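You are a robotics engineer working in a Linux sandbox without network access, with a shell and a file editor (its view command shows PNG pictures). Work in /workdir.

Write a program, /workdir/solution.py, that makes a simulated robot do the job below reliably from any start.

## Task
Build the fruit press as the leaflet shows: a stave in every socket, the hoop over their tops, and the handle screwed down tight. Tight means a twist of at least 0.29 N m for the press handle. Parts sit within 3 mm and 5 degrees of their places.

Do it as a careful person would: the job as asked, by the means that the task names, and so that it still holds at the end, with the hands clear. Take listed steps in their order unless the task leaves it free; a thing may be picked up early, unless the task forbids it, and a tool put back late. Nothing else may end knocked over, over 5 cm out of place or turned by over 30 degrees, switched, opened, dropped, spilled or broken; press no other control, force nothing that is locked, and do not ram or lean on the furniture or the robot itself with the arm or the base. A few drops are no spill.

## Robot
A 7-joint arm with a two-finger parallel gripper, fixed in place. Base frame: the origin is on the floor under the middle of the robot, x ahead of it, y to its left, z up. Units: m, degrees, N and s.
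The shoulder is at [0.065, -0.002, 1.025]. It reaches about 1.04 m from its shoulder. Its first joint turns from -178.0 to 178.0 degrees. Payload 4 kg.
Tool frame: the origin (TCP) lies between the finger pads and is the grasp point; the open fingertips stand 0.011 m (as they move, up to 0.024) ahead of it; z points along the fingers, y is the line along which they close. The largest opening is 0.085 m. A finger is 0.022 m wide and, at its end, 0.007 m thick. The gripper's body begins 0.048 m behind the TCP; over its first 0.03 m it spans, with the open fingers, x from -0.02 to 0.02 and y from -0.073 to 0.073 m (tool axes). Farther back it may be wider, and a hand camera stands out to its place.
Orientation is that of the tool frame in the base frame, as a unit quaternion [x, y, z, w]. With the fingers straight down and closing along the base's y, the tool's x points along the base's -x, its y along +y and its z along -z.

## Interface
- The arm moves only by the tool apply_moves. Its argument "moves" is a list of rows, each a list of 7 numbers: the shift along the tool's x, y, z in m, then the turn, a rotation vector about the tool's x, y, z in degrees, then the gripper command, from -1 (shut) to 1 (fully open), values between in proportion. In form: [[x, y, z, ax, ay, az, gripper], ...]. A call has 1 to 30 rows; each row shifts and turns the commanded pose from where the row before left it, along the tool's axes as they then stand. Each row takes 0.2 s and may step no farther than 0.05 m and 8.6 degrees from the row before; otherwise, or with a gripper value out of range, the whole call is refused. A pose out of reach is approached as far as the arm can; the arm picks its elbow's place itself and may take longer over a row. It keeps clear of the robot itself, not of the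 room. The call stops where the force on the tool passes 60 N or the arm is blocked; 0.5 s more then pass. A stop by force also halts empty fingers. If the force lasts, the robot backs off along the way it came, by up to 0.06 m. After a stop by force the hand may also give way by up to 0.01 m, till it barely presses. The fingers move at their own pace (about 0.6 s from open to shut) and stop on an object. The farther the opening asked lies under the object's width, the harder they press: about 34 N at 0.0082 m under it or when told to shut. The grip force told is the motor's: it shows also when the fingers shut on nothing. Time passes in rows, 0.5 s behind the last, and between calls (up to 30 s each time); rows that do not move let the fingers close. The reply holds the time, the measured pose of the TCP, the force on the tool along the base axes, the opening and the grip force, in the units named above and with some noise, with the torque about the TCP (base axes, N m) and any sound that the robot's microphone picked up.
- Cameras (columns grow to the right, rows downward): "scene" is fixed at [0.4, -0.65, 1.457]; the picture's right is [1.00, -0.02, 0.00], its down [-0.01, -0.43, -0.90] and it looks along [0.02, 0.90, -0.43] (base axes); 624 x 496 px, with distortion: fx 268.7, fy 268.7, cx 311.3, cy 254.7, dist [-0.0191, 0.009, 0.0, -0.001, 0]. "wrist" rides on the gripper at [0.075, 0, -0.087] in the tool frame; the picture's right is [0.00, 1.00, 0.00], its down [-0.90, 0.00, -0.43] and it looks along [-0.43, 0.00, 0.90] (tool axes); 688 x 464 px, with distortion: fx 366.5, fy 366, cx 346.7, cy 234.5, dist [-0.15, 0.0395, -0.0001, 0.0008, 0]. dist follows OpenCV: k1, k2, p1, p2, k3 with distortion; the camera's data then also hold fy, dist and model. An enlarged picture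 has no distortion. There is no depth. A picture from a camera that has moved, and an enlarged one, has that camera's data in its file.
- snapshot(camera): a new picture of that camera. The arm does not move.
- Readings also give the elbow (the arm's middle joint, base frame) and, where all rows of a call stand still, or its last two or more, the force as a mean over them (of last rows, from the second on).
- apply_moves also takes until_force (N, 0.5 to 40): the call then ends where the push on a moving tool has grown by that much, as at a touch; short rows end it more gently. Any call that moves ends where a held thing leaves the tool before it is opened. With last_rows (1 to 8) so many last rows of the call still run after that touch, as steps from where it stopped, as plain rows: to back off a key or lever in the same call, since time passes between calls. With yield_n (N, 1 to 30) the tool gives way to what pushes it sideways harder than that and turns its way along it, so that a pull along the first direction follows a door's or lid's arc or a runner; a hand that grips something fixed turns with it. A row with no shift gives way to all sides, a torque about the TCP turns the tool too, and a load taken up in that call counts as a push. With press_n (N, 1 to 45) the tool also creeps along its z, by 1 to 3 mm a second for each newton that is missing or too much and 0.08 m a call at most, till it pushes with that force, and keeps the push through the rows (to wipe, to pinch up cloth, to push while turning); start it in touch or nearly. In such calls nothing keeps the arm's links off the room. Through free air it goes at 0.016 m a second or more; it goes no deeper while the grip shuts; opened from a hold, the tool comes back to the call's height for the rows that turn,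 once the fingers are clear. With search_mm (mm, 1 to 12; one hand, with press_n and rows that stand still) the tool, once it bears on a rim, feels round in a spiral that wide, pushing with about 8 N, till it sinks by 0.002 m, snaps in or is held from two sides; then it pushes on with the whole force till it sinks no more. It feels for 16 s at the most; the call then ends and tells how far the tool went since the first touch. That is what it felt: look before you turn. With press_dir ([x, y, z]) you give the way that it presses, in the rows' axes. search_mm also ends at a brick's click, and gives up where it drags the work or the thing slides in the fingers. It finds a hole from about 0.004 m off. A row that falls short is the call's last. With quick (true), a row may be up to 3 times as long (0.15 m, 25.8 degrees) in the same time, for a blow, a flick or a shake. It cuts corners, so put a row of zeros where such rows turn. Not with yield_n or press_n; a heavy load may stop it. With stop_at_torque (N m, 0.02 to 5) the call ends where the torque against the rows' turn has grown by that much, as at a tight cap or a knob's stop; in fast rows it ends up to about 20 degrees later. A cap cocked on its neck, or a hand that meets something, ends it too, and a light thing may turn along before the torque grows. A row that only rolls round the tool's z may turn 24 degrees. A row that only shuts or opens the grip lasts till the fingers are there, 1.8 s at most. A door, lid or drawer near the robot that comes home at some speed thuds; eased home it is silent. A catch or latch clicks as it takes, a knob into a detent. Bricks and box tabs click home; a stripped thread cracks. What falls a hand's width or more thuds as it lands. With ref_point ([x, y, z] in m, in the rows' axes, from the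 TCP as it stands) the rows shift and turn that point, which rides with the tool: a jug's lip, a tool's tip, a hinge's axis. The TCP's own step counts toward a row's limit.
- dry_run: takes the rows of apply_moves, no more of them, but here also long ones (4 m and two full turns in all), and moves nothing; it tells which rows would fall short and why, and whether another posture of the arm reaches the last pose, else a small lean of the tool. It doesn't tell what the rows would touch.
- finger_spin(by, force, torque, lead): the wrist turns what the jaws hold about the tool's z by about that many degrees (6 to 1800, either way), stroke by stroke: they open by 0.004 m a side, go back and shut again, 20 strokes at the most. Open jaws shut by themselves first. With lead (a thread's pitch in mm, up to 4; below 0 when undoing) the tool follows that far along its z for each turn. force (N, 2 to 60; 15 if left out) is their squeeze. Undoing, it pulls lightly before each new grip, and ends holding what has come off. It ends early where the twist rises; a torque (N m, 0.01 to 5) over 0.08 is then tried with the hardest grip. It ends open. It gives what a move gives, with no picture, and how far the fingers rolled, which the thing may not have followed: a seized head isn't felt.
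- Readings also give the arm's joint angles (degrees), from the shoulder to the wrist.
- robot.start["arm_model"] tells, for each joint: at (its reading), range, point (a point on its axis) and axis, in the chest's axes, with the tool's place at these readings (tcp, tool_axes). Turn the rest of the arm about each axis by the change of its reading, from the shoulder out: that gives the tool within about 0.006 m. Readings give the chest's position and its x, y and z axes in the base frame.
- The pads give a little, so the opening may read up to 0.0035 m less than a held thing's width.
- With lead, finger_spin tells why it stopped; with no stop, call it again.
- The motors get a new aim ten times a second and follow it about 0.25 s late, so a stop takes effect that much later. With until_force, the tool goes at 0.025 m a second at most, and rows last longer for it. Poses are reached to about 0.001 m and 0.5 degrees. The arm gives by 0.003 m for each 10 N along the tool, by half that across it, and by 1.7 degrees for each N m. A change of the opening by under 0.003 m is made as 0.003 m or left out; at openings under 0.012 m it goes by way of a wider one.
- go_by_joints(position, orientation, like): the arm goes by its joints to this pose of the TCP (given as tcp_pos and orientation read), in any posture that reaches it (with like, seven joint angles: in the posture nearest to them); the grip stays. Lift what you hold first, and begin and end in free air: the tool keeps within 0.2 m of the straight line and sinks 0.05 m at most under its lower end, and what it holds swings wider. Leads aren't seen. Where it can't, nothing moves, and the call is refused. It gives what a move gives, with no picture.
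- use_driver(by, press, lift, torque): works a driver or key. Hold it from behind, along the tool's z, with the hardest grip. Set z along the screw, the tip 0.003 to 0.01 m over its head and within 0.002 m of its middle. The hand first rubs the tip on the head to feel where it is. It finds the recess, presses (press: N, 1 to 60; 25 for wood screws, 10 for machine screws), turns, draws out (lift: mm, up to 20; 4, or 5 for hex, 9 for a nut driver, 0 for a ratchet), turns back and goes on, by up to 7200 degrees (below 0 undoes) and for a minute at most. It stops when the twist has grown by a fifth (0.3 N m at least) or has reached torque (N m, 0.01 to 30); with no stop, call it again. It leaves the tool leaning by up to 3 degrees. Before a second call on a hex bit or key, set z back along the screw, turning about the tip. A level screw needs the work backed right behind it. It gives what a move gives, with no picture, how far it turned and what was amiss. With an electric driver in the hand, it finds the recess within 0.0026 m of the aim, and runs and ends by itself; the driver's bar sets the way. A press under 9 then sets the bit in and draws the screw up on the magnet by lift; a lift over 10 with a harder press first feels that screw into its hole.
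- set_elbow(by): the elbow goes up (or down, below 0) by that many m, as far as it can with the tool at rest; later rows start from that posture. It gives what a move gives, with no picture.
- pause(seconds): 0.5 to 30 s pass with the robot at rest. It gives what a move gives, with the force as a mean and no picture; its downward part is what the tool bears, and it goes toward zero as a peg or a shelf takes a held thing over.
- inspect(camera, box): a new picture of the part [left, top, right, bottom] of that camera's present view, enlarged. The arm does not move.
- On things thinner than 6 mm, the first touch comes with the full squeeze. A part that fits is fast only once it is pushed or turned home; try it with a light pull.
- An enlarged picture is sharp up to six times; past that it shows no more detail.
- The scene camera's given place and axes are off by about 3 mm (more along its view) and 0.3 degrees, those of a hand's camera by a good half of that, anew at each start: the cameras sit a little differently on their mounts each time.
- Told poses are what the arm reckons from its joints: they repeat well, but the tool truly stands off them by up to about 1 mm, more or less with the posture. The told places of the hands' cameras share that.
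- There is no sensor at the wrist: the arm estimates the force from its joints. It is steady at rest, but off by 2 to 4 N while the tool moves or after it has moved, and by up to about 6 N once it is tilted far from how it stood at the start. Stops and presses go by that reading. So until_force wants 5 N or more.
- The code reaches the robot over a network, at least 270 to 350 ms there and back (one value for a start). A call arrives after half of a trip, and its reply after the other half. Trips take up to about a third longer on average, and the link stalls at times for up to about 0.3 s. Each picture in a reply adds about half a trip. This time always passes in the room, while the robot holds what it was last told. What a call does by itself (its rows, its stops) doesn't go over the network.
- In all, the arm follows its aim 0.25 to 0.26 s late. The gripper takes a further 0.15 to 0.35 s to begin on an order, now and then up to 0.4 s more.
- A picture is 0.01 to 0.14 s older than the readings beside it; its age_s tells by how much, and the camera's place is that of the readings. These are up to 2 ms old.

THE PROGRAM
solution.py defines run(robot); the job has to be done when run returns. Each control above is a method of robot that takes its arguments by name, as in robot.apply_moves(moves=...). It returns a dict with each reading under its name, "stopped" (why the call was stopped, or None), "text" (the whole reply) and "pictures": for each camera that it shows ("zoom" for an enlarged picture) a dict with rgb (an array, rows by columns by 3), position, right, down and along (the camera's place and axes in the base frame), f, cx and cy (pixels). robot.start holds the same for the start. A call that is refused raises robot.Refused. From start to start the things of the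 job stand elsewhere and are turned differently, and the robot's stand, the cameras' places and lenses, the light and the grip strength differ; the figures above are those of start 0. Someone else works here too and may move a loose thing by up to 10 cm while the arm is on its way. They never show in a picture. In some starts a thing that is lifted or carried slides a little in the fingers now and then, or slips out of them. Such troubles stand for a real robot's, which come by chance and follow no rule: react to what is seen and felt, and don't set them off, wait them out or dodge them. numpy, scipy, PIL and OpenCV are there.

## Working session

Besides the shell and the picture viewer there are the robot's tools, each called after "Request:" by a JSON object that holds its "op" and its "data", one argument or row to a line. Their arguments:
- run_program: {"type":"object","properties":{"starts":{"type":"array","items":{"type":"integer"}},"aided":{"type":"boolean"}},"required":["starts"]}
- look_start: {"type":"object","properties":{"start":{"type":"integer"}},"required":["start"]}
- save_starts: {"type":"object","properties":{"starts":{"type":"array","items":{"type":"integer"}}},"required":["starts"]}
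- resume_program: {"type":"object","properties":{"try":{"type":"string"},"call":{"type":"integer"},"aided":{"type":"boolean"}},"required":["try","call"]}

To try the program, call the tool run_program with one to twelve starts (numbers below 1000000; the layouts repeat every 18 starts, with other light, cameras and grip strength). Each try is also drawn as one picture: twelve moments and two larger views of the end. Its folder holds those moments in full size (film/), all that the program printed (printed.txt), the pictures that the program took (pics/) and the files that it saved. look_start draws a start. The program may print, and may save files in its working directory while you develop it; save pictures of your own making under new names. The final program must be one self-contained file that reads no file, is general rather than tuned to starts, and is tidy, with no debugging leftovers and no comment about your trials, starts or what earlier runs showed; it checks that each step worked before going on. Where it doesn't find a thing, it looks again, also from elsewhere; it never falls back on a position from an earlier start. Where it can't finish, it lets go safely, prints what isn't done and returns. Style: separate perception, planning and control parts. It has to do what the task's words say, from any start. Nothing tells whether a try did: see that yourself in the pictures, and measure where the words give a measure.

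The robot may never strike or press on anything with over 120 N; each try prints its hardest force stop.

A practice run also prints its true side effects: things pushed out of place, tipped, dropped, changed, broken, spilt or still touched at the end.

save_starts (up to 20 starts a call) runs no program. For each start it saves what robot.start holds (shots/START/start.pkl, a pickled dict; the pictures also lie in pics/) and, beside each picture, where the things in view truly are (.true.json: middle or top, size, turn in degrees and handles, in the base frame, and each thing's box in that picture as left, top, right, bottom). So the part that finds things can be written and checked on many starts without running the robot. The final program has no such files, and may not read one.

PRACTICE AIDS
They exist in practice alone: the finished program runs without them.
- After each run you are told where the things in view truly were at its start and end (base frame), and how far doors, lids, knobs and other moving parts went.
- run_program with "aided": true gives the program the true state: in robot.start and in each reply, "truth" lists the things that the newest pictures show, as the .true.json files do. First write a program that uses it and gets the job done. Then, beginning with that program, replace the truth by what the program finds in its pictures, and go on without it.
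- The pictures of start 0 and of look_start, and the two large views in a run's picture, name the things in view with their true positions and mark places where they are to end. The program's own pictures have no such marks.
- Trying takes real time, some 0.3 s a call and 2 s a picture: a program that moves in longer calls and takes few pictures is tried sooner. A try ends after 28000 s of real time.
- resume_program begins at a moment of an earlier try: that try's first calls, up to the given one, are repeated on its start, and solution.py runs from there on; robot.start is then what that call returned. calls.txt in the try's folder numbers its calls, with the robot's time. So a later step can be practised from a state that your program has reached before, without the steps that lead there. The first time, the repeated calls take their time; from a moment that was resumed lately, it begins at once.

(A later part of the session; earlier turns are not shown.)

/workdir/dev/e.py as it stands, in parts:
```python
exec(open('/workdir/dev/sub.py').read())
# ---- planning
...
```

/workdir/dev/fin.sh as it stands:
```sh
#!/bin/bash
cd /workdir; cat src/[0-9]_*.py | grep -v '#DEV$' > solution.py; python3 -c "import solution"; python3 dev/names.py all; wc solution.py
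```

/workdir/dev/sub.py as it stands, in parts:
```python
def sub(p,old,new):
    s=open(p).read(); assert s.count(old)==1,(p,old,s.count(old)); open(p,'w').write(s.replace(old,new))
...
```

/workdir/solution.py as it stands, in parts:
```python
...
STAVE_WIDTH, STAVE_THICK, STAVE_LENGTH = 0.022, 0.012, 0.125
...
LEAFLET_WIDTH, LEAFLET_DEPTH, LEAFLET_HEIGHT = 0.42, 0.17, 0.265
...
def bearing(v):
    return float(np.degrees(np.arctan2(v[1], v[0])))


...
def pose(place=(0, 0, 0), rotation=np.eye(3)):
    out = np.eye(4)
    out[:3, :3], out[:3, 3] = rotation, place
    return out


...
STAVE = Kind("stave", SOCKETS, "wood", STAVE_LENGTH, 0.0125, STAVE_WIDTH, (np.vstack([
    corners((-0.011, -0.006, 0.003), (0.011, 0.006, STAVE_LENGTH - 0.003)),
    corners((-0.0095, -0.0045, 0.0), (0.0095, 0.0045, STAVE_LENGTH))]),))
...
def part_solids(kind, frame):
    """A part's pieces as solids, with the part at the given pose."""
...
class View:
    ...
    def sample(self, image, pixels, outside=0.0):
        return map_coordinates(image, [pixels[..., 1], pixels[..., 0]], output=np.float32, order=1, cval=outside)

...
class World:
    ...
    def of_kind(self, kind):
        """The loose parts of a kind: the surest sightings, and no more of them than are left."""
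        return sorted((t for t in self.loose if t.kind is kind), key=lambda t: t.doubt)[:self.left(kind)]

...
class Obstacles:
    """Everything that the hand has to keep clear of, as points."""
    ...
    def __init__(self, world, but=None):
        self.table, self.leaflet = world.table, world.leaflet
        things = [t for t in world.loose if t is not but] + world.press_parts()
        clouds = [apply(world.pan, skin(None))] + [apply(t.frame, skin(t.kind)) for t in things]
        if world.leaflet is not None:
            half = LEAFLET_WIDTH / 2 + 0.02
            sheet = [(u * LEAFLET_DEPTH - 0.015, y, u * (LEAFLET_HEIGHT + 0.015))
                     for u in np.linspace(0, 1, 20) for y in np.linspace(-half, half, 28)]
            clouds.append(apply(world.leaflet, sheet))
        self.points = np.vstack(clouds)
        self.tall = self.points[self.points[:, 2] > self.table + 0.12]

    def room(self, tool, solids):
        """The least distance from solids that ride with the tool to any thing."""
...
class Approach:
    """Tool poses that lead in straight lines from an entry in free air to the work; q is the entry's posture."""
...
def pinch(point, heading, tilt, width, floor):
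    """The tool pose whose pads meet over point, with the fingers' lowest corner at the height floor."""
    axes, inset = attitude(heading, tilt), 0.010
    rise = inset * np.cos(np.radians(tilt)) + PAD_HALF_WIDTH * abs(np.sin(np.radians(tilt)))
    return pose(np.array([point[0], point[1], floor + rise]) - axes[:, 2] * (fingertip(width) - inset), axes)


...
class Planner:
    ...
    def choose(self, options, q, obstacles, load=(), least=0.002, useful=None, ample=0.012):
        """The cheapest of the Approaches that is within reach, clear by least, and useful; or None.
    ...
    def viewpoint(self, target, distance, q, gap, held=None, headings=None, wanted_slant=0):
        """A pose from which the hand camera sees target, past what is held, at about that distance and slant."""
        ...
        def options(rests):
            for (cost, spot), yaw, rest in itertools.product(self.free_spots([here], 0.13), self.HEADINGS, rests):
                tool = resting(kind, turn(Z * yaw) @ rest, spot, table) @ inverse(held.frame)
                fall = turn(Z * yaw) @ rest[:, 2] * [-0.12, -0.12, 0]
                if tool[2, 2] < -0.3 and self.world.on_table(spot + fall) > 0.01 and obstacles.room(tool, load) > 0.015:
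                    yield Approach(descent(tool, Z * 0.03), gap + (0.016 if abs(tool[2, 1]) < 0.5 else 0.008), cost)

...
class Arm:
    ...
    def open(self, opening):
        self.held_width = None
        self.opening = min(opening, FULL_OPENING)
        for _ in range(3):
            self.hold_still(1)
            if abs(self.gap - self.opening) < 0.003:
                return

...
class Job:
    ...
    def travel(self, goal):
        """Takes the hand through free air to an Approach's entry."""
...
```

```bash
cd /workdir && cat src/1_geometry.py src/2_perception.py | grep -v '#DEV$' | head -c 29000
```

```text
"""Builds the fruit press in the leaflet's order: plate, blocks, staves, hoop, collar, handle.

The file has five parts: geometry (the kit's and the hand's shapes), perception, planning,
control, and the job itself. Lengths are in m, angles in degrees, poses are 4 x 4 matrices.
"""
import itertools
from contextlib import suppress
from dataclasses import dataclass
from functools import lru_cache

import cv2
import numpy as np
from scipy.ndimage import gaussian_filter1d, map_coordinates
from scipy.spatial.transform import Rotation

# =====================================================================================
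# Geometry
# =====================================================================================

MM = 0.001
X, Y, Z = np.eye(3)

STAVE_WIDTH, STAVE_THICK, STAVE_LENGTH = 0.022, 0.012, 0.125
SOCKETS, SOCKET_CIRCLE, SOCKET_WIDTH, SOCKET_THICK = 12, 0.064, 0.0227, 0.0127
PAN_LEGS, PAN_FLOOR, PAN_RADIUS = 0.030, 0.040, 0.099
RING_TOP, RING_RADIUS = 0.058, 0.0753
RIM_TOP, RIM_INNER = 0.054, 0.0949
SPINDLE_TOP, SPINDLE_RADIUS, THREAD_PITCH, THREAD_LENGTH = 0.207, 0.006, 0.002, 0.008
PLATE_HEIGHT, BLOCK_HEIGHT, COLLAR_HEIGHT, HANDLE_HEIGHT = 0.030, 0.036, 0.012, 0.024
HOOP_OUTER, HOOP_INNER, HOOP_HEIGHT, HOOP_LIP = 0.075, 0.052, 0.020, 0.0075
HOOP_SEAT = PAN_FLOOR + STAVE_LENGTH - 0.016
HANDLE_SEAT = PAN_FLOOR + PLATE_HEIGHT + 3 * BLOCK_HEIGHT + COLLAR_HEIGHT
PLATE_HUB_RADIUS = 0.020
LEAFLET_WIDTH, LEAFLET_DEPTH, LEAFLET_HEIGHT = 0.42, 0.17, 0.265
PAD_HALF_WIDTH = 0.011
FULL_OPENING = 0.085
CAMERA_PLACE = np.array([0.075, 0.0, -0.0875])


def unit(v):
    v = np.asarray(v, float)
    return v / np.maximum(np.linalg.norm(v, axis=-1, keepdims=True), 1e-12)


def wrap(angle, period=360.0):
    return (angle + period / 2) % period - period / 2


def bearing(v):
    return float(np.degrees(np.arctan2(v[1], v[0])))


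def direction(angle):
    a = np.radians(angle)
    return np.stack([np.cos(a), np.sin(a), np.zeros_like(a)], -1)


def turn(vector):
    """Rotation matrix of a rotation vector in degrees."""
    return cv2.Rodrigues(np.radians(np.asarray(vector, float)))[0]


def turn_vector(rotation):
    return Rotation.from_matrix(rotation).as_rotvec(degrees=True)


def pose(place=(0, 0, 0), rotation=np.eye(3)):
    out = np.eye(4)
    out[:3, :3], out[:3, 3] = rotation, place
    return out


def inverse(frame):
    return pose(-frame[:3, :3].T @ frame[:3, 3], frame[:3, :3].T)


def apply(frame, points):
    return np.asarray(points) @ frame[:3, :3].T + frame[:3, 3]


def shifted(frame, by):
    return pose(frame[:3, 3] + by, frame[:3, :3])


def turned_about(point, vector):
    """The motion that turns space by a rotation vector about a point."""
    rotation = turn(vector)
    return pose(point - rotation @ point, rotation)


def rigid(frame):
    """The nearest pose with square axes."""
    u, _, vt = np.linalg.svd(frame[:3, :3])
    return pose(frame[:3, 3], u @ vt)


def between(a, b, count):
    """Evenly spaced poses from a (left out) to b."""
    shift, spin = b[:3, 3] - a[:3, 3], turn_vector(a[:3, :3].T @ b[:3, :3])
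    return [pose(a[:3, 3] + shift * s, a[:3, :3] @ turn(spin * s)) for s in np.linspace(0, 1, count + 1)[1:]]


def difference(a, b):
    """How far two poses differ; a degree counts about as a millimetre."""
    return float(np.linalg.norm((a - b)[:3] * [0.04, 0.04, 0.04, 1]))


def apart(a, b):
    """Level distance between two poses."""
    return float(np.linalg.norm(a[:2, 3] - b[:2, 3]))


def lean(frame):
    """Angle between a pose's z and the vertical."""
    return float(np.degrees(np.arccos(np.clip(frame[2, 2], -1, 1))))


def attitude(heading, tilt=0.0):
    """Tool axes with the camera toward heading and the fingers raised by tilt toward it."""
    return turn(Z * heading) @ turn(-Y * tilt) @ np.diag([1.0, -1.0, -1.0])


def circle(radius, height, count=48):
    return direction(np.arange(count) * 360 / count) * radius + Z * height


def drum(radius, low, high, bevel=0.001, at=0.0):
    rings = [(radius - bevel, low), (radius, low + bevel), (radius, high - bevel), (radius - bevel, high)]
    return np.vstack([circle(r, z) for r, z in rings]) + X * at


def corners(low, high):
    return np.array(list(itertools.product(*zip(low, high))), float)


@dataclass(frozen=True, eq=False)
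class Kind:
    """A kind of part, made of convex pieces. Its origin is the middle of its foot; built in, its z points up."""
    name: str
    count: int
    colour: str
    height: float
    radius: float
    grip_width: float
    pieces: tuple
    bore: float = 0.0

    @property
    def middle(self):
        return Z * self.height / 2

    @property
    def rests(self):
        """The rotations with which it stands firm and ready for use; a stave may also lie."""
        ways = [0 * X, 180 * X, 90 * X, 270 * X, 90 * Y, 270 * Y]
        return [turn(way) for way in ways[:{"stave": 6, "block": 2, "collar": 2}.get(self.name, 1)]]


STAVE = Kind("stave", SOCKETS, "wood", STAVE_LENGTH, 0.0125, STAVE_WIDTH, (np.vstack([
    corners((-0.011, -0.006, 0.003), (0.011, 0.006, STAVE_LENGTH - 0.003)),
    corners((-0.0095, -0.0045, 0.0), (0.0095, 0.0045, STAVE_LENGTH))]),))
PLATE = Kind("plate", 1, "wood", PLATE_HEIGHT, 0.051, 0.040, (drum(0.051, 0, 0.014),), 0.0068)
BLOCK = Kind("block", 3, "wood", BLOCK_HEIGHT, 0.025, 0.050, (drum(0.025, 0, BLOCK_HEIGHT, 0.002),), 0.0068)
COLLAR = Kind("collar", 1, "wood", COLLAR_HEIGHT, 0.016, 0.032, (drum(0.016, 0, COLLAR_HEIGHT),), 0.0067)
HOOP = Kind("hoop", 1, "dark", HOOP_HEIGHT, HOOP_OUTER, HOOP_OUTER - HOOP_INNER,
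            (drum(HOOP_OUTER, 0, HOOP_HEIGHT, 0.0005),), HOOP_INNER)
HANDLE = Kind("handle", 1, "red", HANDLE_HEIGHT, 0.0575, 0.032, (
    drum(0.016, 0, HANDLE_HEIGHT), *(drum(0.0094, 0.005, 0.0255, 0.002, at) for at in (-0.048, 0.048)),
    np.vstack([corners((-0.048, -0.007, 0.009), (0.048, 0.007, 0.0205)),
               corners((-0.048, -0.0055, 0.0075), (0.048, 0.0055, 0.022))])), 0.0065)
KINDS = (PLATE, BLOCK, STAVE, HOOP, COLLAR, HANDLE)
# The ways in which the handle can lie, and those from which it drops onto its foot when it is let go.
HANDLE_LIES = [np.eye(3), turn(X * 180)] + [turn(X * roll) @ turn(Z * tip) for roll in (90, 270) for tip in (0, 8, -8)]
HANDLE_LEANS = [turn(side * way) for way in (38 * X, 65 * Y) for side in (-1, 1)]
HOOP_SECTORS = tuple(np.array([direction(a + b) * r + Z * z for b in (0, 15) for r, z in (
    (HOOP_INNER, HOOP_LIP), (HOOP_INNER, HOOP_HEIGHT), (HOOP_OUTER, 0), (HOOP_OUTER, HOOP_HEIGHT))])
    for a in range(0, 360, 15))
PAN_PIECES = (drum(PAN_RADIUS, 0.0, RING_TOP), drum(SPINDLE_RADIUS, PAN_FLOOR, SPINDLE_TOP))


def socket_pose(index):
    """Where a stave stands, in the pan's frame; the pan's x points away from its spout."""
    angle = (index + 0.5) * 360 / SOCKETS
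    return pose(direction(angle) * SOCKET_CIRCLE + Z * PAN_FLOOR, turn(Z * (angle + 90)))


def fingertip(gap):
    """How far the fingertips stand ahead of the TCP; they swing on links as they close."""
    return float(np.sqrt(0.05715 ** 2 - (gap / 2 - 0.005) ** 2) - 0.0326)


@dataclass(frozen=True, eq=False)
class Solid:
    """A box, or a cylinder about its z, and the extra room that it is to be given."""
    frame: np.ndarray
    half: np.ndarray
    round: bool = False
    margin: float = 0.0

    @staticmethod
    def between(low, high, **more):
        low, high = np.array(low) * MM, np.array(high) * MM
        return Solid(pose((low + high) / 2), abs(high - low) / 2, **more)

    def vertices(self):
        if self.round:
            return apply(self.frame, np.vstack([circle(self.half[0], s * self.half[2], 16) for s in (-1, 1)]))
        return apply(self.frame, corners(-self.half, self.half))

    def distance(self, points):
        local = abs((points - self.frame[:3, 3]) @ self.frame[:3, :3])
        if self.round:
            out = np.stack([np.hypot(local[:, 0], local[:, 1]), local[:, 2]], -1) - self.half[1:]
        else:
            out = local - self.half
        return np.linalg.norm(np.maximum(out, 0), axis=-1) + np.minimum(out.max(-1), 0) - self.margin


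@lru_cache(maxsize=None)
def _hand_solids(gap_mm):
    g, tip = gap_mm / 2, fingertip(gap_mm * MM) / MM
    solids = []
    for s in (-1, 1):
        solids += [Solid.between((-11, s * g, tip - 6), (11, s * (g + 7), tip)),
                   Solid.between((-11, s * g, tip - 38), (11, s * (g + 12), tip - 6)),
                   Solid.between((-14, s * g, tip - 50), (14, s * (g + 26), tip - 34)),
                   Solid.between((-19, s * g / 2, tip - 66), (19, s * min(g + 39.5, 73), tip - 48))]
    span = 58 + 0.36 * g
    return tuple(solids + [
        Solid.between((-20, -span, -94), (20, span, -42)),
        Solid.between((-39, -39, -130), (39, 39, -92), round=True, margin=0.003),
        Solid.between((-47, -47, -310), (47, 47, -130), round=True, margin=0.005),
        Solid(pose((0.0715, 0, -0.090), turn(-Y * 25.5)), np.array([0.0105, 0.022, 0.0115]), margin=0.005),
        Solid.between((30, -9, -116), (62, 9, -92), margin=0.003),
        Solid.between((-51, -18, -109), (-28, 18, -75), margin=0.004),
        Solid.between((30, -48, -153), (72, 48, -124), margin=0.005)])


def hand_solids(gap):
    """The gripper, its cameras and the wrist, in the tool frame."""
    return _hand_solids(int(round(gap / MM)))


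def hand_in_sight(gap):
    """The convex pieces of the gripper that its own camera sees, in the tool frame."""
    g, tip = gap / 2 / MM, fingertip(gap) / MM
    finger = [corners((-11, g, tip - 38), (11, g + 7.5, tip)),
              np.vstack([corners((-8, g + 6, tip - 10), (8, g + 10, tip - 8)),
                         corners((-8, g + 6, tip - 38), (8, g + 15, tip - 26))]),
              np.vstack([corners((-14, g + 3, tip - 46), (17, g + 15, tip - 38)),
                         corners((-14, 12, -70), (19.5, 20, -60))]),
              np.vstack([corners((-12, g + 10, tip - 52), (12, g + 31, tip - 42)),
                         corners((-12, 40, -75), (12, 56 + 0.4 * g, -65))])]
    return [corners((-17, -40, -70), (17, 40, -51)) * MM] + [p * [1, s, 1] * MM for p in finger for s in (-1, 1)]


def part_solids(kind, frame):
    """A part's pieces as solids, with the part at the given pose."""
    solids = []
    for piece in kind.pieces:
        low, high = piece.min(0), piece.max(0)
        solids.append(Solid(frame @ pose((low + high) / 2), (high - low) / 2, round=len(piece) > 16))
    return tuple(solids)


@lru_cache(maxsize=None)
def skin(kind):
    """Points about 6 mm apart on a part's surface; with no kind, on the pan's."""
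    def tube(inner, outer, low, high):
        rings = [(r, z) for r in spaced(inner, outer) for z in (low, high)]
        rings += [(outer, z) for z in spaced(low, high)[1:-1]]
        return [circle(r, z, max(1, int(r / MM))) for r, z in rings]

    def spaced(low, high):
        return np.linspace(low, high, 2 + int((high - low) / 0.0065))

    if kind is None:
        return np.vstack(tube(0.09, PAN_RADIUS, PAN_LEGS, RIM_TOP) + tube(0.055, RING_RADIUS, RING_TOP, RING_TOP)
                         + tube(0, SPINDLE_RADIUS, PAN_FLOOR, SPINDLE_TOP)
                         + [circle(PAN_RADIUS, 0.012, 90), corners((-0.123, -0.005, 0.02), (-0.11, 0.005, 0.042))])
    if kind in (STAVE, HANDLE):
        low, high = np.vstack(kind.pieces).min(0), np.vstack(kind.pieces).max(0)
        return np.array(list(itertools.product(*map(spaced, low, high))))
    if kind is PLATE:
        return np.vstack(tube(0.02, kind.radius, 0, 0.014) + tube(kind.bore, 0.02, 0.014, kind.height))
    return np.vstack(tube(kind.bore, kind.radius, 0, kind.height))


@dataclass(eq=False)
class Thing:
    """A part at a pose. Of two sightings the one with the lower doubt is kept."""
    kind: Kind
    frame: np.ndarray
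    doubt: float = 0.0

    @property
    def middle(self):
        return apply(self.frame, self.kind.middle)

    @property
    def on_its_back(self):
        return self.kind is HANDLE and lean(self.frame) > 135

    def pieces(self):
        """Convex pieces that together fill the part."""
        return [apply(self.frame, piece) for piece in (HOOP_SECTORS if self.kind is HOOP else self.kind.pieces)]

    def flipped(self):
        """The same part with its other end called its foot."""
        return Thing(self.kind, self.frame @ turned_about(self.kind.middle, X * 180), self.doubt)

    def right_way_up(self):
        return self.flipped() if len(self.kind.rests) > 1 and self.frame[2, 2] < 0 else self


def all_pieces(things):
    return [piece for thing in things for piece in thing.pieces()]


def resting(kind, rotation, middle, table):
    """The pose of a part that lies on the table with its middle over the given point."""
    frame = pose(middle - rotation @ kind.middle, rotation)
    return shifted(frame, Z * (table - min(apply(frame, piece)[:, 2].min() for piece in kind.pieces)))


def settled(thing, table):
    """A part's pose if it settled on the table, on the nearest of its rests."""
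    kind, rotation = thing.kind, thing.frame[:3, :3]
    up = max((rotation @ rest[2] for rest in kind.rests), key=lambda v: v[2])
    level = turn(unit(np.cross(up, Z) + X * 1e-9) * np.degrees(np.arccos(np.clip(up[2], -1, 1))))
    return resting(kind, level @ rotation, thing.middle, table)


def askew(thing, table):
    """Whether a part is propped up on something or has fallen over."""
    return abs(apply(settled(thing, table) - thing.frame, np.vstack(thing.kind.pieces))[:, 2]).max() > 0.007


# =====================================================================================
# Perception
# =====================================================================================

def told_camera(picture):
    return rigid(pose(picture["position"], np.stack([picture["right"], picture["down"], picture["along"]], 1)))


class View:
    """A picture with its camera. mount corrects the camera's told place (mm) and axes (degrees)."""
    COLOURS = ("wood", "red", "light")

    def __init__(self, picture, white=np.ones(3), mount=np.zeros(6), tool=None, gap=None):
        self.picture, self.white, self.tool, self.gap = picture, white, tool, gap
        self.size = picture["rgb"].shape[:2]
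        self.focal = np.array([picture["f"], picture.get("fy") or picture["f"]])
        self.centre = np.array([picture["cx"], picture["cy"]])
        dist = picture.get("dist")
        self.dist = np.zeros(5) if dist is None else np.asarray(dist, float)
        self._channels, self._slopes = {}, None
        self.remount(mount)

    def remount(self, mount):
        camera = told_camera(self.picture) @ pose(mount[:3] * MM, turn(mount[3:]))
        self.place, self.axes = camera[:3, 3], camera[:3, :3]

    def _ideal(self, points):
        local = (np.asarray(points) - self.place) @ self.axes
        return local[..., :2] / np.maximum(local[..., 2:], 0.004)

    def _to_pixels(self, xy):
        k1, k2, p1, p2, k3 = self.dist
        x, y = xy[..., 0], xy[..., 1]
        r2 = np.minimum(x * x + y * y, 2.5)
        gain = 1 + r2 * (k1 + r2 * (k2 + r2 * k3))
        return np.stack([x * gain + 2 * p1 * x * y + p2 * (r2 + 2 * x * x),
                         y * gain + 2 * p2 * x * y + p1 * (r2 + 2 * y * y)], -1) * self.focal + self.centre

    def project(self, points):
        return self._to_pixels(self._ideal(points))

    def on_level(self, pixels, height):
        """Where the rays through pixels meet the level plane at height."""
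        pixels = np.asarray(pixels, float)
        xy = (pixels - self.centre) / self.focal
        for _ in range(12):
            xy = xy + (pixels - self._to_pixels(xy)) / self.focal
        rays = np.concatenate([xy, np.ones_like(xy[..., :1])], -1) @ self.axes.T
        return self.place + rays * (height - self.place[2]) / np.minimum(rays[..., 2:], -0.02)

    def scale(self, point):
        """Pixels per m at a point."""
        return self.focal[0] / max((point - self.place) @ self.axes[:, 2], 0.02)

    def sample(self, image, pixels, outside=0.0):
        return map_coordinates(image, [pixels[..., 1], pixels[..., 0]], output=np.float32, order=1, cval=outside)

    def channel(self, name):
        """An image that is high on things of the named colour."""
        if not self._channels:
            rgb = cv2.GaussianBlur(self.picture["rgb"].astype(np.float32), (0, 0), 0.7)
            r, g, b = np.moveaxis(rgb / self.white.astype(np.float32), -1, 0)
            light = np.log((r + g + b) / 3 + 8)
            self._channels = {"wood": (np.minimum(g, r) - b) / (g + b + 24), "red": (r - g) / (r + g + 16),
                              "light": light * 0.3, "dark": np.log(np.maximum(r, g) + 8) * -0.3,
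                              "paint": r / 400}
        return self._channels[name]

    def contrast(self, pixels, normals):
        """How sharply the picture changes along the normals, per pixel."""
        if self._slopes is None:
            self._slopes = [np.gradient(cv2.GaussianBlur(self.channel(name), (0, 0), 1.0)) for name in self.COLOURS]
        return np.linalg.norm([self.sample(across, pixels) * normals[..., 0] + self.sample(down, pixels) * normals[..., 1]
                               for down, across in self._slopes], axis=0)

    def colour_mask(self, colour):
        wood, red = self.channel("wood"), self.channel("red")
        if colour == "wood":
            glare = self.picture["rgb"][..., 0] > 240
            return (wood > 0.11) & ((red > 0.03) | glare) & (red < wood + 0.13)
        return (red > 0.17) & (red > wood + 0.13)

    def hull(self, vertices):
        """Indices of the vertices on a convex piece's outline, in order."""
        return cv2.convexHull(self._ideal(vertices).astype(np.float32), returnPoints=False)[:, 0]

    def cover(self, pieces, grow=0):
        """The pixels that convex pieces cover."""
        mask = np.zeros(self.size, np.uint8)
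        steps = np.linspace(0, 1, 6, endpoint=False)[None, :, None]
        for piece in pieces:
            if ((piece - self.place) @ self.axes[:, 2]).max() > 0.02:
                xy = self._ideal(piece)[self.hull(piece)]
                xy = (xy[:, None] + steps * (np.roll(xy, -1, 0) - xy)[:, None]).reshape(-1, 2)
                cv2.fillPoly(mask, [np.round(self._to_pixels(xy) * 4).astype(np.int32)], 1, shift=2)
        return cv2.dilate(mask, np.ones((2 * grow + 1,) * 2, np.uint8)) if grow else mask

    def hidden(self, pieces=()):
        """The pixels taken by the hand and by the given pieces."""
        hand = [] if self.tool is None else [apply(self.tool, piece) for piece in hand_in_sight(self.gap)]
        return self.cover(hand + list(pieces), grow=2)

    def box_around(self, points, border=8):
        pixels = self.project(points)
        low = np.clip(pixels.min(0) - border, 0, np.array(self.size[::-1]) - 40)
        high = np.clip(pixels.max(0) + border, low + 40, self.size[::-1])
        return [int(v) for v in (*low, *high)]


def white_balance(picture, pixels=None):
    """The colour cast, from the picture's nearly grey pixels (or from those among the given ones)."""
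    rgb = cv2.blur(picture["rgb"].astype(np.float32), (5, 5))
    if pixels is not None:
        pixels = pixels[((pixels >= 0) & (pixels < rgb.shape[1::-1])).all(1)].astype(int)
        rgb = rgb[pixels[:, 1], pixels[:, 0]]
    rgb = rgb.reshape(-1, 3)
    grey = rgb[(rgb.min(1) > np.maximum(50, 0.72 * rgb.max(1))) & (rgb.max(1) < 245)]
    return np.median(grey / grey.mean(1, keepdims=True), 0) if len(grey) > 50 else np.ones(3)


@dataclass
class Edges:
    """Model points, and the pixels and normals of the picture's edges that they were matched with."""
    points: np.ndarray
    pixels: np.ndarray
    normals: np.ndarray
    sought: int

    def misfit(self, view, frame):
        return ((view.project(apply(frame, self.points)) - self.pixels) * self.normals).sum(1)


def find_edges(view, channel, frame, points, normals, reach, hidden):
    """Looks along each image normal, up to reach pixels either way, for where the channel falls.

    With no channel, any change of colour or brightness counts.
    """
    pixels = view.project(apply(frame, points))
    steps = np.arange(-np.ceil(reach) - 2, np.ceil(reach) + 2.1, 0.5)
    lines = pixels[:, None] + steps[None, :, None] * normals[:, None]
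    along = normals[:, None, ::-1] * [1, -1]
    values = [sum(view.sample(view.channel(name), lines + s * along) for s in (-1.5, 0, 1.5)) / 3
              for name in ([channel] if channel else View.COLOURS)]
    slopes = gaussian_filter1d(values, 2.0, order=1, axis=2)
    blind = gaussian_filter1d(view.sample(hidden, lines, outside=1.0), 1.5, axis=1) > 0.05
    fall = np.where(blind, 0, -slopes[0] if channel else np.linalg.norm(slopes, axis=0))
    peaks = (fall[:, 1:-1] >= fall[:, :-2]) & (fall[:, 1:-1] > fall[:, 2:]) & ~blind[:, :-2] & ~blind[:, 2:]
    merit = np.where(peaks, fall[:, 1:-1], 0) / (1 + (steps[1:-1] / (reach + 2)) ** 2)
    rows, best = np.arange(len(points)), merit.argmax(1) + 1
    a, b, c = fall[rows, best - 1], fall[rows, best], fall[rows, best + 1]
    offset = steps[best] + 0.25 * np.clip((a - c) / np.minimum(a - 2 * b + c, -1e-9), -1, 1)
    in_sight = ~blind[:, len(steps) // 2]
    good = in_sight & (merit.max(1) > 0.004)
    return Edges(points[good], (pixels + offset[:, None] * normals)[good], normals[good], int(in_sight.sum()))


def level_normals(view, frame, points, outward):
    """Image normals of level edges whose low side lies toward outward (in the model's frame)."""
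    pixels = view.project(apply(frame, points))
    along = view.project(apply(frame, points + np.cross(outward, Z) * 1e-4)) - pixels
    normals = unit(along[:, ::-1] * [1, -1])
    side = ((view.project(apply(frame, points + outward * 1e-4)) - pixels) * normals).sum(1)
    return normals * np.where(side < 0, -1, 1)[:, None]


def outline(view, kind, frame):
    """Model points on a part's outline as the camera sees it, with outward image normals."""
    points, normals = [], []
    placed = [apply(frame, piece) for piece in kind.pieces]
    for i, piece in enumerate(kind.pieces):
        order = view.hull(placed[i])
        order = np.append(order, order[0])
        run = np.append(0, np.cumsum(np.linalg.norm(np.diff(view.project(placed[i][order]), axis=0), axis=1) + 1e-9))
        count = int(np.clip(run[-1] / 3, 24, 240))
        at = (np.arange(count) + 0.5) / count * run[-1]
        k = np.searchsorted(run, at) - 1
        edge = piece[order[k + 1]] - piece[order[k]]
        found = piece[order[k]] + edge * ((at - run[k]) / (run[k + 1] - run[k]))[:, None]
        pixels = view.project(apply(frame, found))
        along = view.project(apply(frame, found + unit(edge) * 1e-4)) - pixels
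        keep = np.ones(count, bool)
        if len(placed) > 1:
            keep = view.sample(view.cover(placed[:i] + placed[i + 1:], grow=1), pixels) < 0.5
        points.append(found[keep])
        normals.append(unit(along[:, ::-1] * [1, -1])[keep])
    if kind is HOOP:
        inward = -circle(1.0, 0.0, 120)
        wall_seen = ((apply(inverse(frame), view.place) + inward * kind.bore) * inward).sum(1) > 0
        points.append(-inward * kind.bore + np.outer(np.where(wall_seen, HOOP_LIP, kind.height), Z))
        normals.append(level_normals(view, frame, points[-1], inward))
    return np.vstack(points), np.vstack(normals)


def solve(misfit, x, spread, tolerance):
    """Robust least squares from x; spread is how far each unknown is expected to be from zero."""
    prior = 1 / np.asarray(spread, float) ** 2
    for _ in range(2):
        errors = misfit(x)
        slopes = np.stack([(misfit(x + e * 0.01) - errors) / 0.01 for e in np.eye(len(x))], 1)
        step = np.zeros(len(x))
        for widen in (4, 2, 1, 1, 1):
            weight = 1 / (1 + ((errors + slopes @ step) / (tolerance * widen)) ** 2) ** 2 / 4
            normal = slopes.T @ (slopes * weight[:, None]) + np.diag(prior)
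            step = -np.linalg.solve(normal, slopes.T @ (weight * errors) + prior * x)
        x = x + step
    return x


def narrowing(first, last=2.5):
    """Search widths in pixels, halving from first to last."""
    return np.geomspace(max(first, last), last, 2 + int(np.log2(max(first / last, 1))))


def fit_outline(sights, kind, pose_of, spread, reach):
    """Fits the unknowns of a part's pose to its outline in (view, hidden pixels) pairs.

    Gives the pose, and for each view how many points of the outline match and how many were sought.
    A last unknown takes up the pixel or so by which blur swells a bright part. A dark part runs into its shadow.
    """
    x = np.zeros(len(spread) + 1)
    scale = np.median([view.scale(apply(pose_of(x), kind.middle)) for view, _ in sights])

    def misfits(v):
        return [edges.misfit(view, pose_of(v)) + v[-1] for edges, (view, _) in zip(matches, sights)]

    for pixels in narrowing(reach * scale):
        frame = pose_of(x)
        matches = [find_edges(view, kind.colour, frame, *outline(view, kind, frame), pixels, hidden)
                   for view, hidden in sights]
        if sum(len(edges.points) for edges in matches) < 10:
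            break
        x = solve(lambda v: np.concatenate(misfits(v)), x, (*spread, 0.3), pixels / 2)
    x[-1] = np.clip(x[-1], -1.2, 1.2)
    tolerance = max(1.2, 0.0006 * scale) * (2.5 if kind.colour == "dark" else 1)
    close = [np.sum(abs(errors) < tolerance) for errors in misfits(x)]
    return pose_of(x), np.array(close), np.array([edges.sought for edges in matches])


def slid(frame, middle):
    """Poses got by sliding (mm) and turning (degrees) a thing on its level support."""
    return lambda x: shifted(turned_about(middle, Z * x[2]) @ frame, np.array([x[0], x[1], 0]) * MM)


def tumbled(frame, pivot):
    """Poses got by shifting (mm) and turning (degrees) a thing in any way."""
    return lambda x: shifted(turned_about(pivot, x[3:6]) @ frame, x[:3] * MM)


def blobs(mask, least):
    """Each connected patch of a mask as its filled picture and its border pixels."""
    mask = cv2.morphologyEx(mask.astype(np.uint8), cv2.MORPH_OPEN, np.ones((3, 3), np.uint8))
    for border in cv2.findContours(mask, cv2.RETR_EXTERNAL, cv2.CHAIN_APPROX_NONE)[0]:
        if cv2.contourArea(border) >= least:
            yield cv2.drawContours(np.zeros_like(mask), [border], -1, 1, -1), border[:, 0]


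def footprint(view, border, height):
    """Middle, length, width and bearing of the rectangle round a patch, taken to lie at height."""
    (x, y), (a, b), angle = cv2.minAreaRect((view.on_level(border, height)[:, :2] / MM).astype(np.float32))
    return np.array([x * MM, y * MM, height]), max(a, b) * MM, min(a, b) * MM, angle + (90 if b > a else 0)


# ------------------------------------------------------------------ the pan and the leaflet

@lru_cache(maxsize=None)
def pan_edges():
    """Points on the sharp edges of sockets, ring and rim, each with the way to its darker side."""
    points, outward = [], []
    for index in range(SOCKETS):
        frame = shifted(socket_pose(index), Z * (RING_TOP - PAN_FLOOR))
        for s in (-1, 1):
            for u in (-0.35, -0.12, 0.12, 0.35):
                points.append(apply(frame, [u * SOCKET_WIDTH, s * SOCKET_THICK / 2, 0]))
                outward.append(-s * frame[:3, 1])
            for u in (-0.25, 0.0, 0.25):
                points.append(apply(frame, [s * SOCKET_WIDTH / 2, u * SOCKET_THICK, 0]))
                outward.append(-s * frame[:3, 0])
    rays = circle(1.0, 0.0, 90)
    return (np.vstack([points, circle(RING_RADIUS, RING_TOP, 90), circle(RIM_INNER, RIM_TOP, 90)]),
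            np.vstack([outward, rays, -rays]))


def spot_pan(view):
    """The rough middle of the pan's rim, from the largest round red patch and its apparent size."""
    best = None
    red = cv2.morphologyEx(view.colour_mask("red").astype(np.uint8), cv2.MORPH_CLOSE, np.ones((3, 3), np.uint8))
    for patch, border in blobs(red, 300):
        rays = unit(view.on_level(border, view.place[2] - 1.0) - view.place)
        sight = unit(rays.mean(0))
        across = rays @ unit(np.cross(sight, Z + X * 1e-6))
        middle = view.place + sight * 2 * PAN_RADIUS / np.ptp(across)
        _, length, width, _ = footprint(view, border, middle[2])
        if width > 0.15 and length < 0.32 and np.hypot(*middle[:2]) < 1.1 and 0.5 < middle[2] < 1.0:
            if best is None or patch.sum() > best[0]:
                best = patch.sum(), middle
    return None if best is None else best[1]


def match_pan(view, frame, reach, hidden):
    points, outward = pan_edges()
    return find_edges(view, "paint", frame, points, level_normals(view, frame, points, outward), reach, hidden)


def moved_pan(frame, x):
    return pose(frame[:3, 3] + x[:3] * MM, turn(Z * x[3]) @ frame[:3, :3])


def fit_pan(view, frame, reach=0.003, in_front=(), spread=(5, 5, 0.3, 2)):
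    """Refines the pan's pose in one picture. Gives it, the share of edges that match and their number."""
    x = np.zeros
```

```bash
cd /workdir && awk 'length>120 {print NR": "$0}' solution.py
```

```text
411:         return np.linalg.norm([self.sample(across, pixels) * normals[..., 0] + self.sample(down, pixels) * normals[..., 1]
1028:         hidden = view.hidden([spindle] + [piece for piece in others if np.linalg.norm(piece.mean(0) - view.place) < far])
1041:     bar = np.array([[s * r, y, 0.02] for y in (0, -0.016, 0.016) for s in (-1, 1) for r in np.arange(0.02, 0.056, 0.004)])
1087:         sheet = [(u * LEAFLET_DEPTH, s * (LEAFLET_WIDTH / 2 + 0.02), u * LEAFLET_HEIGHT) for u in (0, 1) for s in (-1, 1)]
1229:         """The joint angles that bring the tool to a pose, short of their limits, the robot's back and the camera's mast."""
1366:         source = (np.mean([t.middle for t in self.world.of_kind(STAVE)] or [self.kin.shoulder], 0) + self.kin.shoulder) / 2
1460:                 yield pinch(middle, bearing(thing.frame[:3, 0]) + side, 0, STAVE_THICK, STAVE_LENGTH - 0.017), 0.036, 0.0
1527:                 options.append(Approach(way, 0.0, 10 * length + scrapes - 40 * obstacles.room(pose(ahead * length), body)))
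1604:         return self.choose(options, q, Obstacles(self.world), part_solids(STAVE, held.frame), 0.006, self.can_leave, 0.04)
1633:         return next(filter(None, (self.choose(options(rests), q, obstacles, load, 0.004, useful) for rests in ways)), None)
1942:                 self.travel(self.planner.viewpoint(point, distance, self.arm.q, self.arm.gap, self.held, headings, slant))
```

```bash
cd /workdir && for n in 411 1028 1041 1087 1229 1366 1460 1527 1604 1633 1942; do sed -n "$((n-3)),$((n+2))p" solution.py; echo ------; done; cat dev/sub.py
```

```text
        """How sharply the picture changes along the normals, per pixel."""
        if self._slopes is None:
            self._slopes = [np.gradient(cv2.GaussianBlur(self.channel(name), (0, 0), 1.0)) for name in self.COLOURS]
        return np.linalg.norm([self.sample(across, pixels) * normals[..., 0] + self.sample(down, pixels) * normals[..., 1]
                               for down, across in self._slopes], axis=0)

------
    pose_of = tumbled(thing.frame, thing.frame[:3, 3])
    for view in views:
        far = np.linalg.norm(thing.middle - view.place)
        hidden = view.hidden([spindle] + [piece for piece in others if np.linalg.norm(piece.mean(0) - view.place) < far])
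        x = np.zeros(6)
        for reach in narrowing(0.003 * view.scale(thing.middle), 1.5):
------
def handle_turn(view, handle):
    """By how many degrees the handle on the spindle is turned from where it is thought to be; or None."""
    hidden, red = view.hidden(), view.colour_mask("red").astype(np.uint8)
    bar = np.array([[s * r, y, 0.02] for y in (0, -0.016, 0.016) for s in (-1, 1) for r in np.arange(0.02, 0.056, 0.004)])

    def merit(angle):
------
        return [apply(self.pan if pan is None else pan, piece) for piece in (*PAN_PIECES, *all_pieces(self.built))]

    def leaflet_pieces(self):
        sheet = [(u * LEAFLET_DEPTH, s * (LEAFLET_WIDTH / 2 + 0.02), u * LEAFLET_HEIGHT) for u in (0, 1) for s in (-1, 1)]
        return [] if self.leaflet is None else [apply(self.leaflet, sheet)]

------
        return pose(wrist + axes[:, 2] * self.hand, axes), elbow

    def postures(self, tool):
        """The joint angles that bring the tool to a pose, short of their limits, the robot's back and the camera's mast."""
        wrist = tool[:3, 3] - self.hand * tool[:3, 2] - self.shoulder
        out = np.hypot(*wrist[:2])
------
        """The parts in the pan's frame, in the leaflet's order; each half of the staves from its far end on."""
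        parts = [Thing(PLATE, pose(Z * PAN_FLOOR))]
        parts += [Thing(BLOCK, pose(Z * (PAN_FLOOR + PLATE_HEIGHT + i * BLOCK_HEIGHT))) for i in range(BLOCK.count)]
        source = (np.mean([t.middle for t in self.world.of_kind(STAVE)] or [self.kin.shoulder], 0) + self.kin.shoulder) / 2
        for half in ([9, 10, 11, 0, 1, 2], [3, 4, 5, 6, 7, 8]):
            ends = [np.linalg.norm(apply(self.world.pan, socket_pose(i)[:3, 3]) - source) for i in half]
------
        kind, middle = thing.kind, thing.middle
        if kind is STAVE and abs(thing.frame[2, 2]) > 0.7:
            for side in (0, 180):
                yield pinch(middle, bearing(thing.frame[:3, 0]) + side, 0, STAVE_THICK, STAVE_LENGTH - 0.017), 0.036, 0.0
        elif kind is STAVE:
            width = STAVE_WIDTH if abs(thing.frame[2, 1]) > 0.7 else STAVE_THICK
------
            if world.on_table(end) > min(world.on_table(thing.middle), 0.0) - 0.02:
                scrapes = sum(obstacles.room(pose(ahead * s), body) < needed for s in np.arange(0.01, length, 0.01))
                way = touch.way + between(touch.tool, shifted(touch.tool, ahead * length), 4)
                options.append(Approach(way, 0.0, 10 * length + scrapes - 40 * obstacles.room(pose(ahead * length), body)))

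        def useful(option):
------
            behind = (wood - spot) @ turn(Z * bearing(tool[:3, 2]))
            clutter = np.sum((behind[:, 0] > 0) & (abs(behind[:, 1]) < 0.07 + 0.15 * behind[:, 0]))
            options.append(Approach(descent(tool, Z * 0.025), 0.05, cost + 0.15 * clutter))
        return self.choose(options, q, Obstacles(self.world), part_solids(STAVE, held.frame), 0.006, self.can_leave, 0.04)

    def can_leave(self, plan):
------
            return self.grasp(Thing(kind, settled(thing, table)), tilts, plan.q, obstacles)

        ways = (kind.rests, HANDLE_LEANS, HANDLE_LIES[1:2]) if kind is HANDLE else (kind.rests,)
        return next(filter(None, (self.choose(options(rests), q, obstacles, load, 0.004, useful) for rests in ways)), None)

    def any_place(self, held, q, gap):
------
        headings = None if sides is None else bearing(point - self.kin.shoulder) + np.array(sides)
        for _ in range(2):
            try:
                self.travel(self.planner.viewpoint(point, distance, self.arm.q, self.arm.gap, self.held, headings, slant))
                return True
            except NoWay:
------
def sub(p,old,new):
    s=open(p).read(); assert s.count(old)==1,(p,old,s.count(old)); open(p,'w').write(s.replace(old,new))
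def swap(p,first,after,new):
    s=open(p).read(); i=s.index(first); j=s.index(after,i+1) if after else len(s); open(p,'w').write(s[:i]+new+s[j:])
G,P,L,C,J=[f'/workdir/src/{n}.py' for n in ('1_geometry','2_perception','3_planning','4_control','5_job')]
```

```bash
cd /workdir && cp -r src src_bak8 && cat > dev/ed.py <<'EOF'
exec(open('/workdir/dev/sub.py').read())
sub(P,'''        return np.linalg.norm([self.sample(across, pixels) * normals[..., 0] + self.sample(down, pixels) * normals[..., 1]
                               for down, across in self._slopes], axis=0)
''','''        changes = [self.sample(across, pixels) * normals[..., 0] + self.sample(down, pixels) * normals[..., 1]
                   for down, across in self._slopes]
        return np.linalg.norm(changes, axis=0)
''')
sub(P,'''        hidden = view.hidden([spindle] + [piece for piece in others if np.linalg.norm(piece.mean(0) - view.place) < far])
''','''        nearer = [piece for piece in others if np.linalg.norm(piece.mean(0) - view.place) < far]
        hidden = view.hidden([spindle] + nearer)
''')
sub(P,'''    bar = np.array([[s * r, y, 0.02] for y in (0, -0.016, 0.016) for s in (-1, 1) for r in np.arange(0.02, 0.056, 0.004)])
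''','''    radii = np.arange(0.02, 0.056, 0.004)
    bar = np.array([[s * r, y, 0.02] for y in (0, -0.016, 0.016) for s in (-1, 1) for r in radii])
''')
import re
for f in (P,L):
    s=open(f).read()
    old='''        sheet = [(u * LEAFLET_DEPTH, s * (LEAFLET_WIDTH / 2 + 0.02), u * LEAFLET_HEIGHT) for u in (0, 1) for s in (-1, 1)]
'''
    if old in s:
        sub(f,old,'''        half = LEAFLET_WIDTH / 2 + 0.02
        sheet = [(u * LEAFLET_DEPTH, s * half, u * LEAFLET_HEIGHT) for u in (0, 1) for s in (-1, 1)]
''')
sub(L,'''"""The joint angles that bring the tool to a pose, short of their limits, the robot's back and the camera's mast."""''',
 '''"""The joint angles for a pose of the tool, short of their limits, the robot's back and the camera's mast."""''')
sub(L,'''        source = (np.mean([t.middle for t in self.world.of_kind(STAVE)] or [self.kin.shoulder], 0) + self.kin.shoulder) / 2
''','''        stock = np.mean([t.middle for t in self.world.of_kind(STAVE)] or [self.kin.shoulder], 0)
        source = (stock + self.kin.shoulder) / 2
''')
sub(L,'''            for side in (0, 180):
                yield pinch(middle, bearing(thing.frame[:3, 0]) + side, 0, STAVE_THICK, STAVE_LENGTH - 0.017), 0.036, 0.0
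''','''            for heading in bearing(thing.frame[:3, 0]) + np.array([0, 180]):
                yield pinch(middle, heading, 0, STAVE_THICK, STAVE_LENGTH - 0.017), 0.036, 0.0
''')
sub(L,'''                options.append(Approach(way, 0.0, 10 * length + scrapes - 40 * obstacles.room(pose(ahead * length), body)))
''','''                room = obstacles.room(pose(ahead * length), body)
                options.append(Approach(way, 0.0, 10 * length + scrapes - 40 * room))
''')
sub(L,'''        return self.choose(options, q, Obstacles(self.world), part_solids(STAVE, held.frame), 0.006, self.can_leave, 0.04)
''','''        load = part_solids(STAVE, held.frame)
        return self.choose(options, q, Obstacles(self.world), load, 0.006, self.can_leave, 0.04)
''')
sub(L,'''        return next(filter(None, (self.choose(options(rests), q, obstacles, load, 0.004, useful) for rests in ways)), None)
''','''        plans = (self.choose(options(rests), q, obstacles, load, 0.004, useful) for rests in ways)
        return next(filter(None, plans), None)
''')
for f in (C,J):
    s=open(f).read()
    old='''                self.travel(self.planner.viewpoint(point, distance, self.arm.q, self.arm.gap, self.held, headings, slant))
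'''
    if old in s:
        sub(f,old,'''                plan = self.planner.viewpoint(point, distance, self.arm.q, self.arm.gap, self.held, headings, slant)
                self.travel(plan)
''')
EOF
python3 dev/ed.py && bash dev/fin.sh && diff -r src src_bak8 | head -80; sed -n 1515,1540p solution.py
```

```text
longest line 120
  2465  14705 122174 solution.py
diff -r src/2_perception.py src_bak8/2_perception.py
73,75c73,74
<         changes = [self.sample(across, pixels) * normals[..., 0] + self.sample(down, pixels) * normals[..., 1]
<                    for down, across in self._slopes]
<         return np.linalg.norm(changes, axis=0)
---
>         return np.linalg.norm([self.sample(across, pixels) * normals[..., 0] + self.sample(down, pixels) * normals[..., 1]
>                                for down, across in self._slopes], axis=0)
695,696c694
<         nearer = [piece for piece in others if np.linalg.norm(piece.mean(0) - view.place) < far]
<         hidden = view.hidden([spindle] + nearer)
---
>         hidden = view.hidden([spindle] + [piece for piece in others if np.linalg.norm(piece.mean(0) - view.place) < far])
710,711c708
<     radii = np.arange(0.02, 0.056, 0.004)
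<     bar = np.array([[s * r, y, 0.02] for y in (0, -0.016, 0.016) for s in (-1, 1) for r in radii])
---
>     bar = np.array([[s * r, y, 0.02] for y in (0, -0.016, 0.016) for s in (-1, 1) for r in np.arange(0.02, 0.056, 0.004)])
758,759c755
<         half = LEAFLET_WIDTH / 2 + 0.02
<         sheet = [(u * LEAFLET_DEPTH, s * half, u * LEAFLET_HEIGHT) for u in (0, 1) for s in (-1, 1)]
---
>         sheet = [(u * LEAFLET_DEPTH, s * (LEAFLET_WIDTH / 2 + 0.02), u * LEAFLET_HEIGHT) for u in (0, 1) for s in (-1, 1)]
diff -r src/3_planning.py src_bak8/3_planning.py
29c29
<         """The joint angles for a pose of the tool, short of their limits, the robot's back and the camera's mast."""
---
>         """The joint angles that bring the tool to a pose, short of their limits, the robot's back and the camera's mast."""
166,167c166
<         stock = np.mean([t.middle for t in self.world.of_kind(STAVE)] or [self.kin.shoulder], 0)
<         source = (stock + self.kin.shoulder) / 2
---
>         source = (np.mean([t.middle for t in self.world.of_kind(STAVE)] or [self.kin.shoulder], 0) + self.kin.shoulder) / 2
260,261c259,260
<             for heading in bearing(thing.frame[:3, 0]) + np.array([0, 180]):
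<                 yield pinch(middle, heading, 0, STAVE_THICK, STAVE_LENGTH - 0.017), 0.036, 0.0
---
>             for side in (0, 180):
>                 yield pinch(middle, bearing(thing.frame[:3, 0]) + side, 0, STAVE_THICK, STAVE_LENGTH - 0.017), 0.036, 0.0
328,329c327
<                 room = obstacles.room(pose(ahead * length), body)
<                 options.append(Approach(way, 0.0, 10 * length + scrapes - 40 * room))
---
>                 options.append(Approach(way, 0.0, 10 * length + scrapes - 40 * obstacles.room(pose(ahead * length), body)))
407,408c405
<         load = part_solids(STAVE, held.frame)
<         return self.choose(options, q, Obstacles(self.world), load, 0.006, self.can_leave, 0.04)
---
>         return self.choose(options, q, Obstacles(self.world), part_solids(STAVE, held.frame), 0.006, self.can_leave, 0.04)
437,438c434
<         plans = (self.choose(options(rests), q, obstacles, load, 0.004, useful) for rests in ways)
<         return next(filter(None, plans), None)
---
>         return next(filter(None, (self.choose(options(rests), q, obstacles, load, 0.004, useful) for rests in ways)), None)
diff -r src/5_job.py src_bak8/5_job.py
76,77c76
<                 plan = self.planner.viewpoint(point, distance, self.arm.q, self.arm.gap, self.held, headings, slant)
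<                 self.travel(plan)
---
>                 self.travel(self.planner.viewpoint(point, distance, self.arm.q, self.arm.gap, self.held, headings, slant))
        """How to drag a part that cannot be taken where it lies to where it can, with the shut fingers on its top."""
        world, obstacles = self.world, Obstacles(self.world, but=thing)
        touches = [Approach(descent(poke(point, heading, tilt), Z * 0.06), 0.0,
                            tilt / 30 + 15 * np.linalg.norm(point - thing.middle))
                   for point in self._top_points(thing) if point[2] < world.table + 0.055
                   for heading in self.HEADINGS for tilt in (0, 15, 30, 45, 60)]
        touch = self.choose(touches, q, obstacles)
        if touch is None:
            return None
        body = part_solids(thing.kind, thing.frame)
        needed = min(obstacles.room(pose(), body), 0.004) - 0.002
        options = []
        for ahead, length in itertools.product(direction(self.HEADINGS), (0.04, 0.07, 0.1, 0.14)):
            end = thing.middle + ahead * length
            if world.on_table(end) > min(world.on_table(thing.middle), 0.0) - 0.02:
                scrapes = sum(obstacles.room(pose(ahead * s), body) < needed for s in np.arange(0.01, length, 0.01))
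                way = touch.way + between(touch.tool, shifted(touch.tool, ahead * length), 4)
                room = obstacles.room(pose(ahead * length), body)
                options.append(Approach(way, 0.0, 10 * length + scrapes - 40 * room))

        def useful(option):
            moved = Thing(thing.kind, shifted(thing.frame, 0.8 * (option.tool - touch.tool)[:3, 3]))
            return self.grasp(moved, self.ANY_TILT, q, obstacles)

        return self.choose(options, q, obstacles, useful=useful)
```

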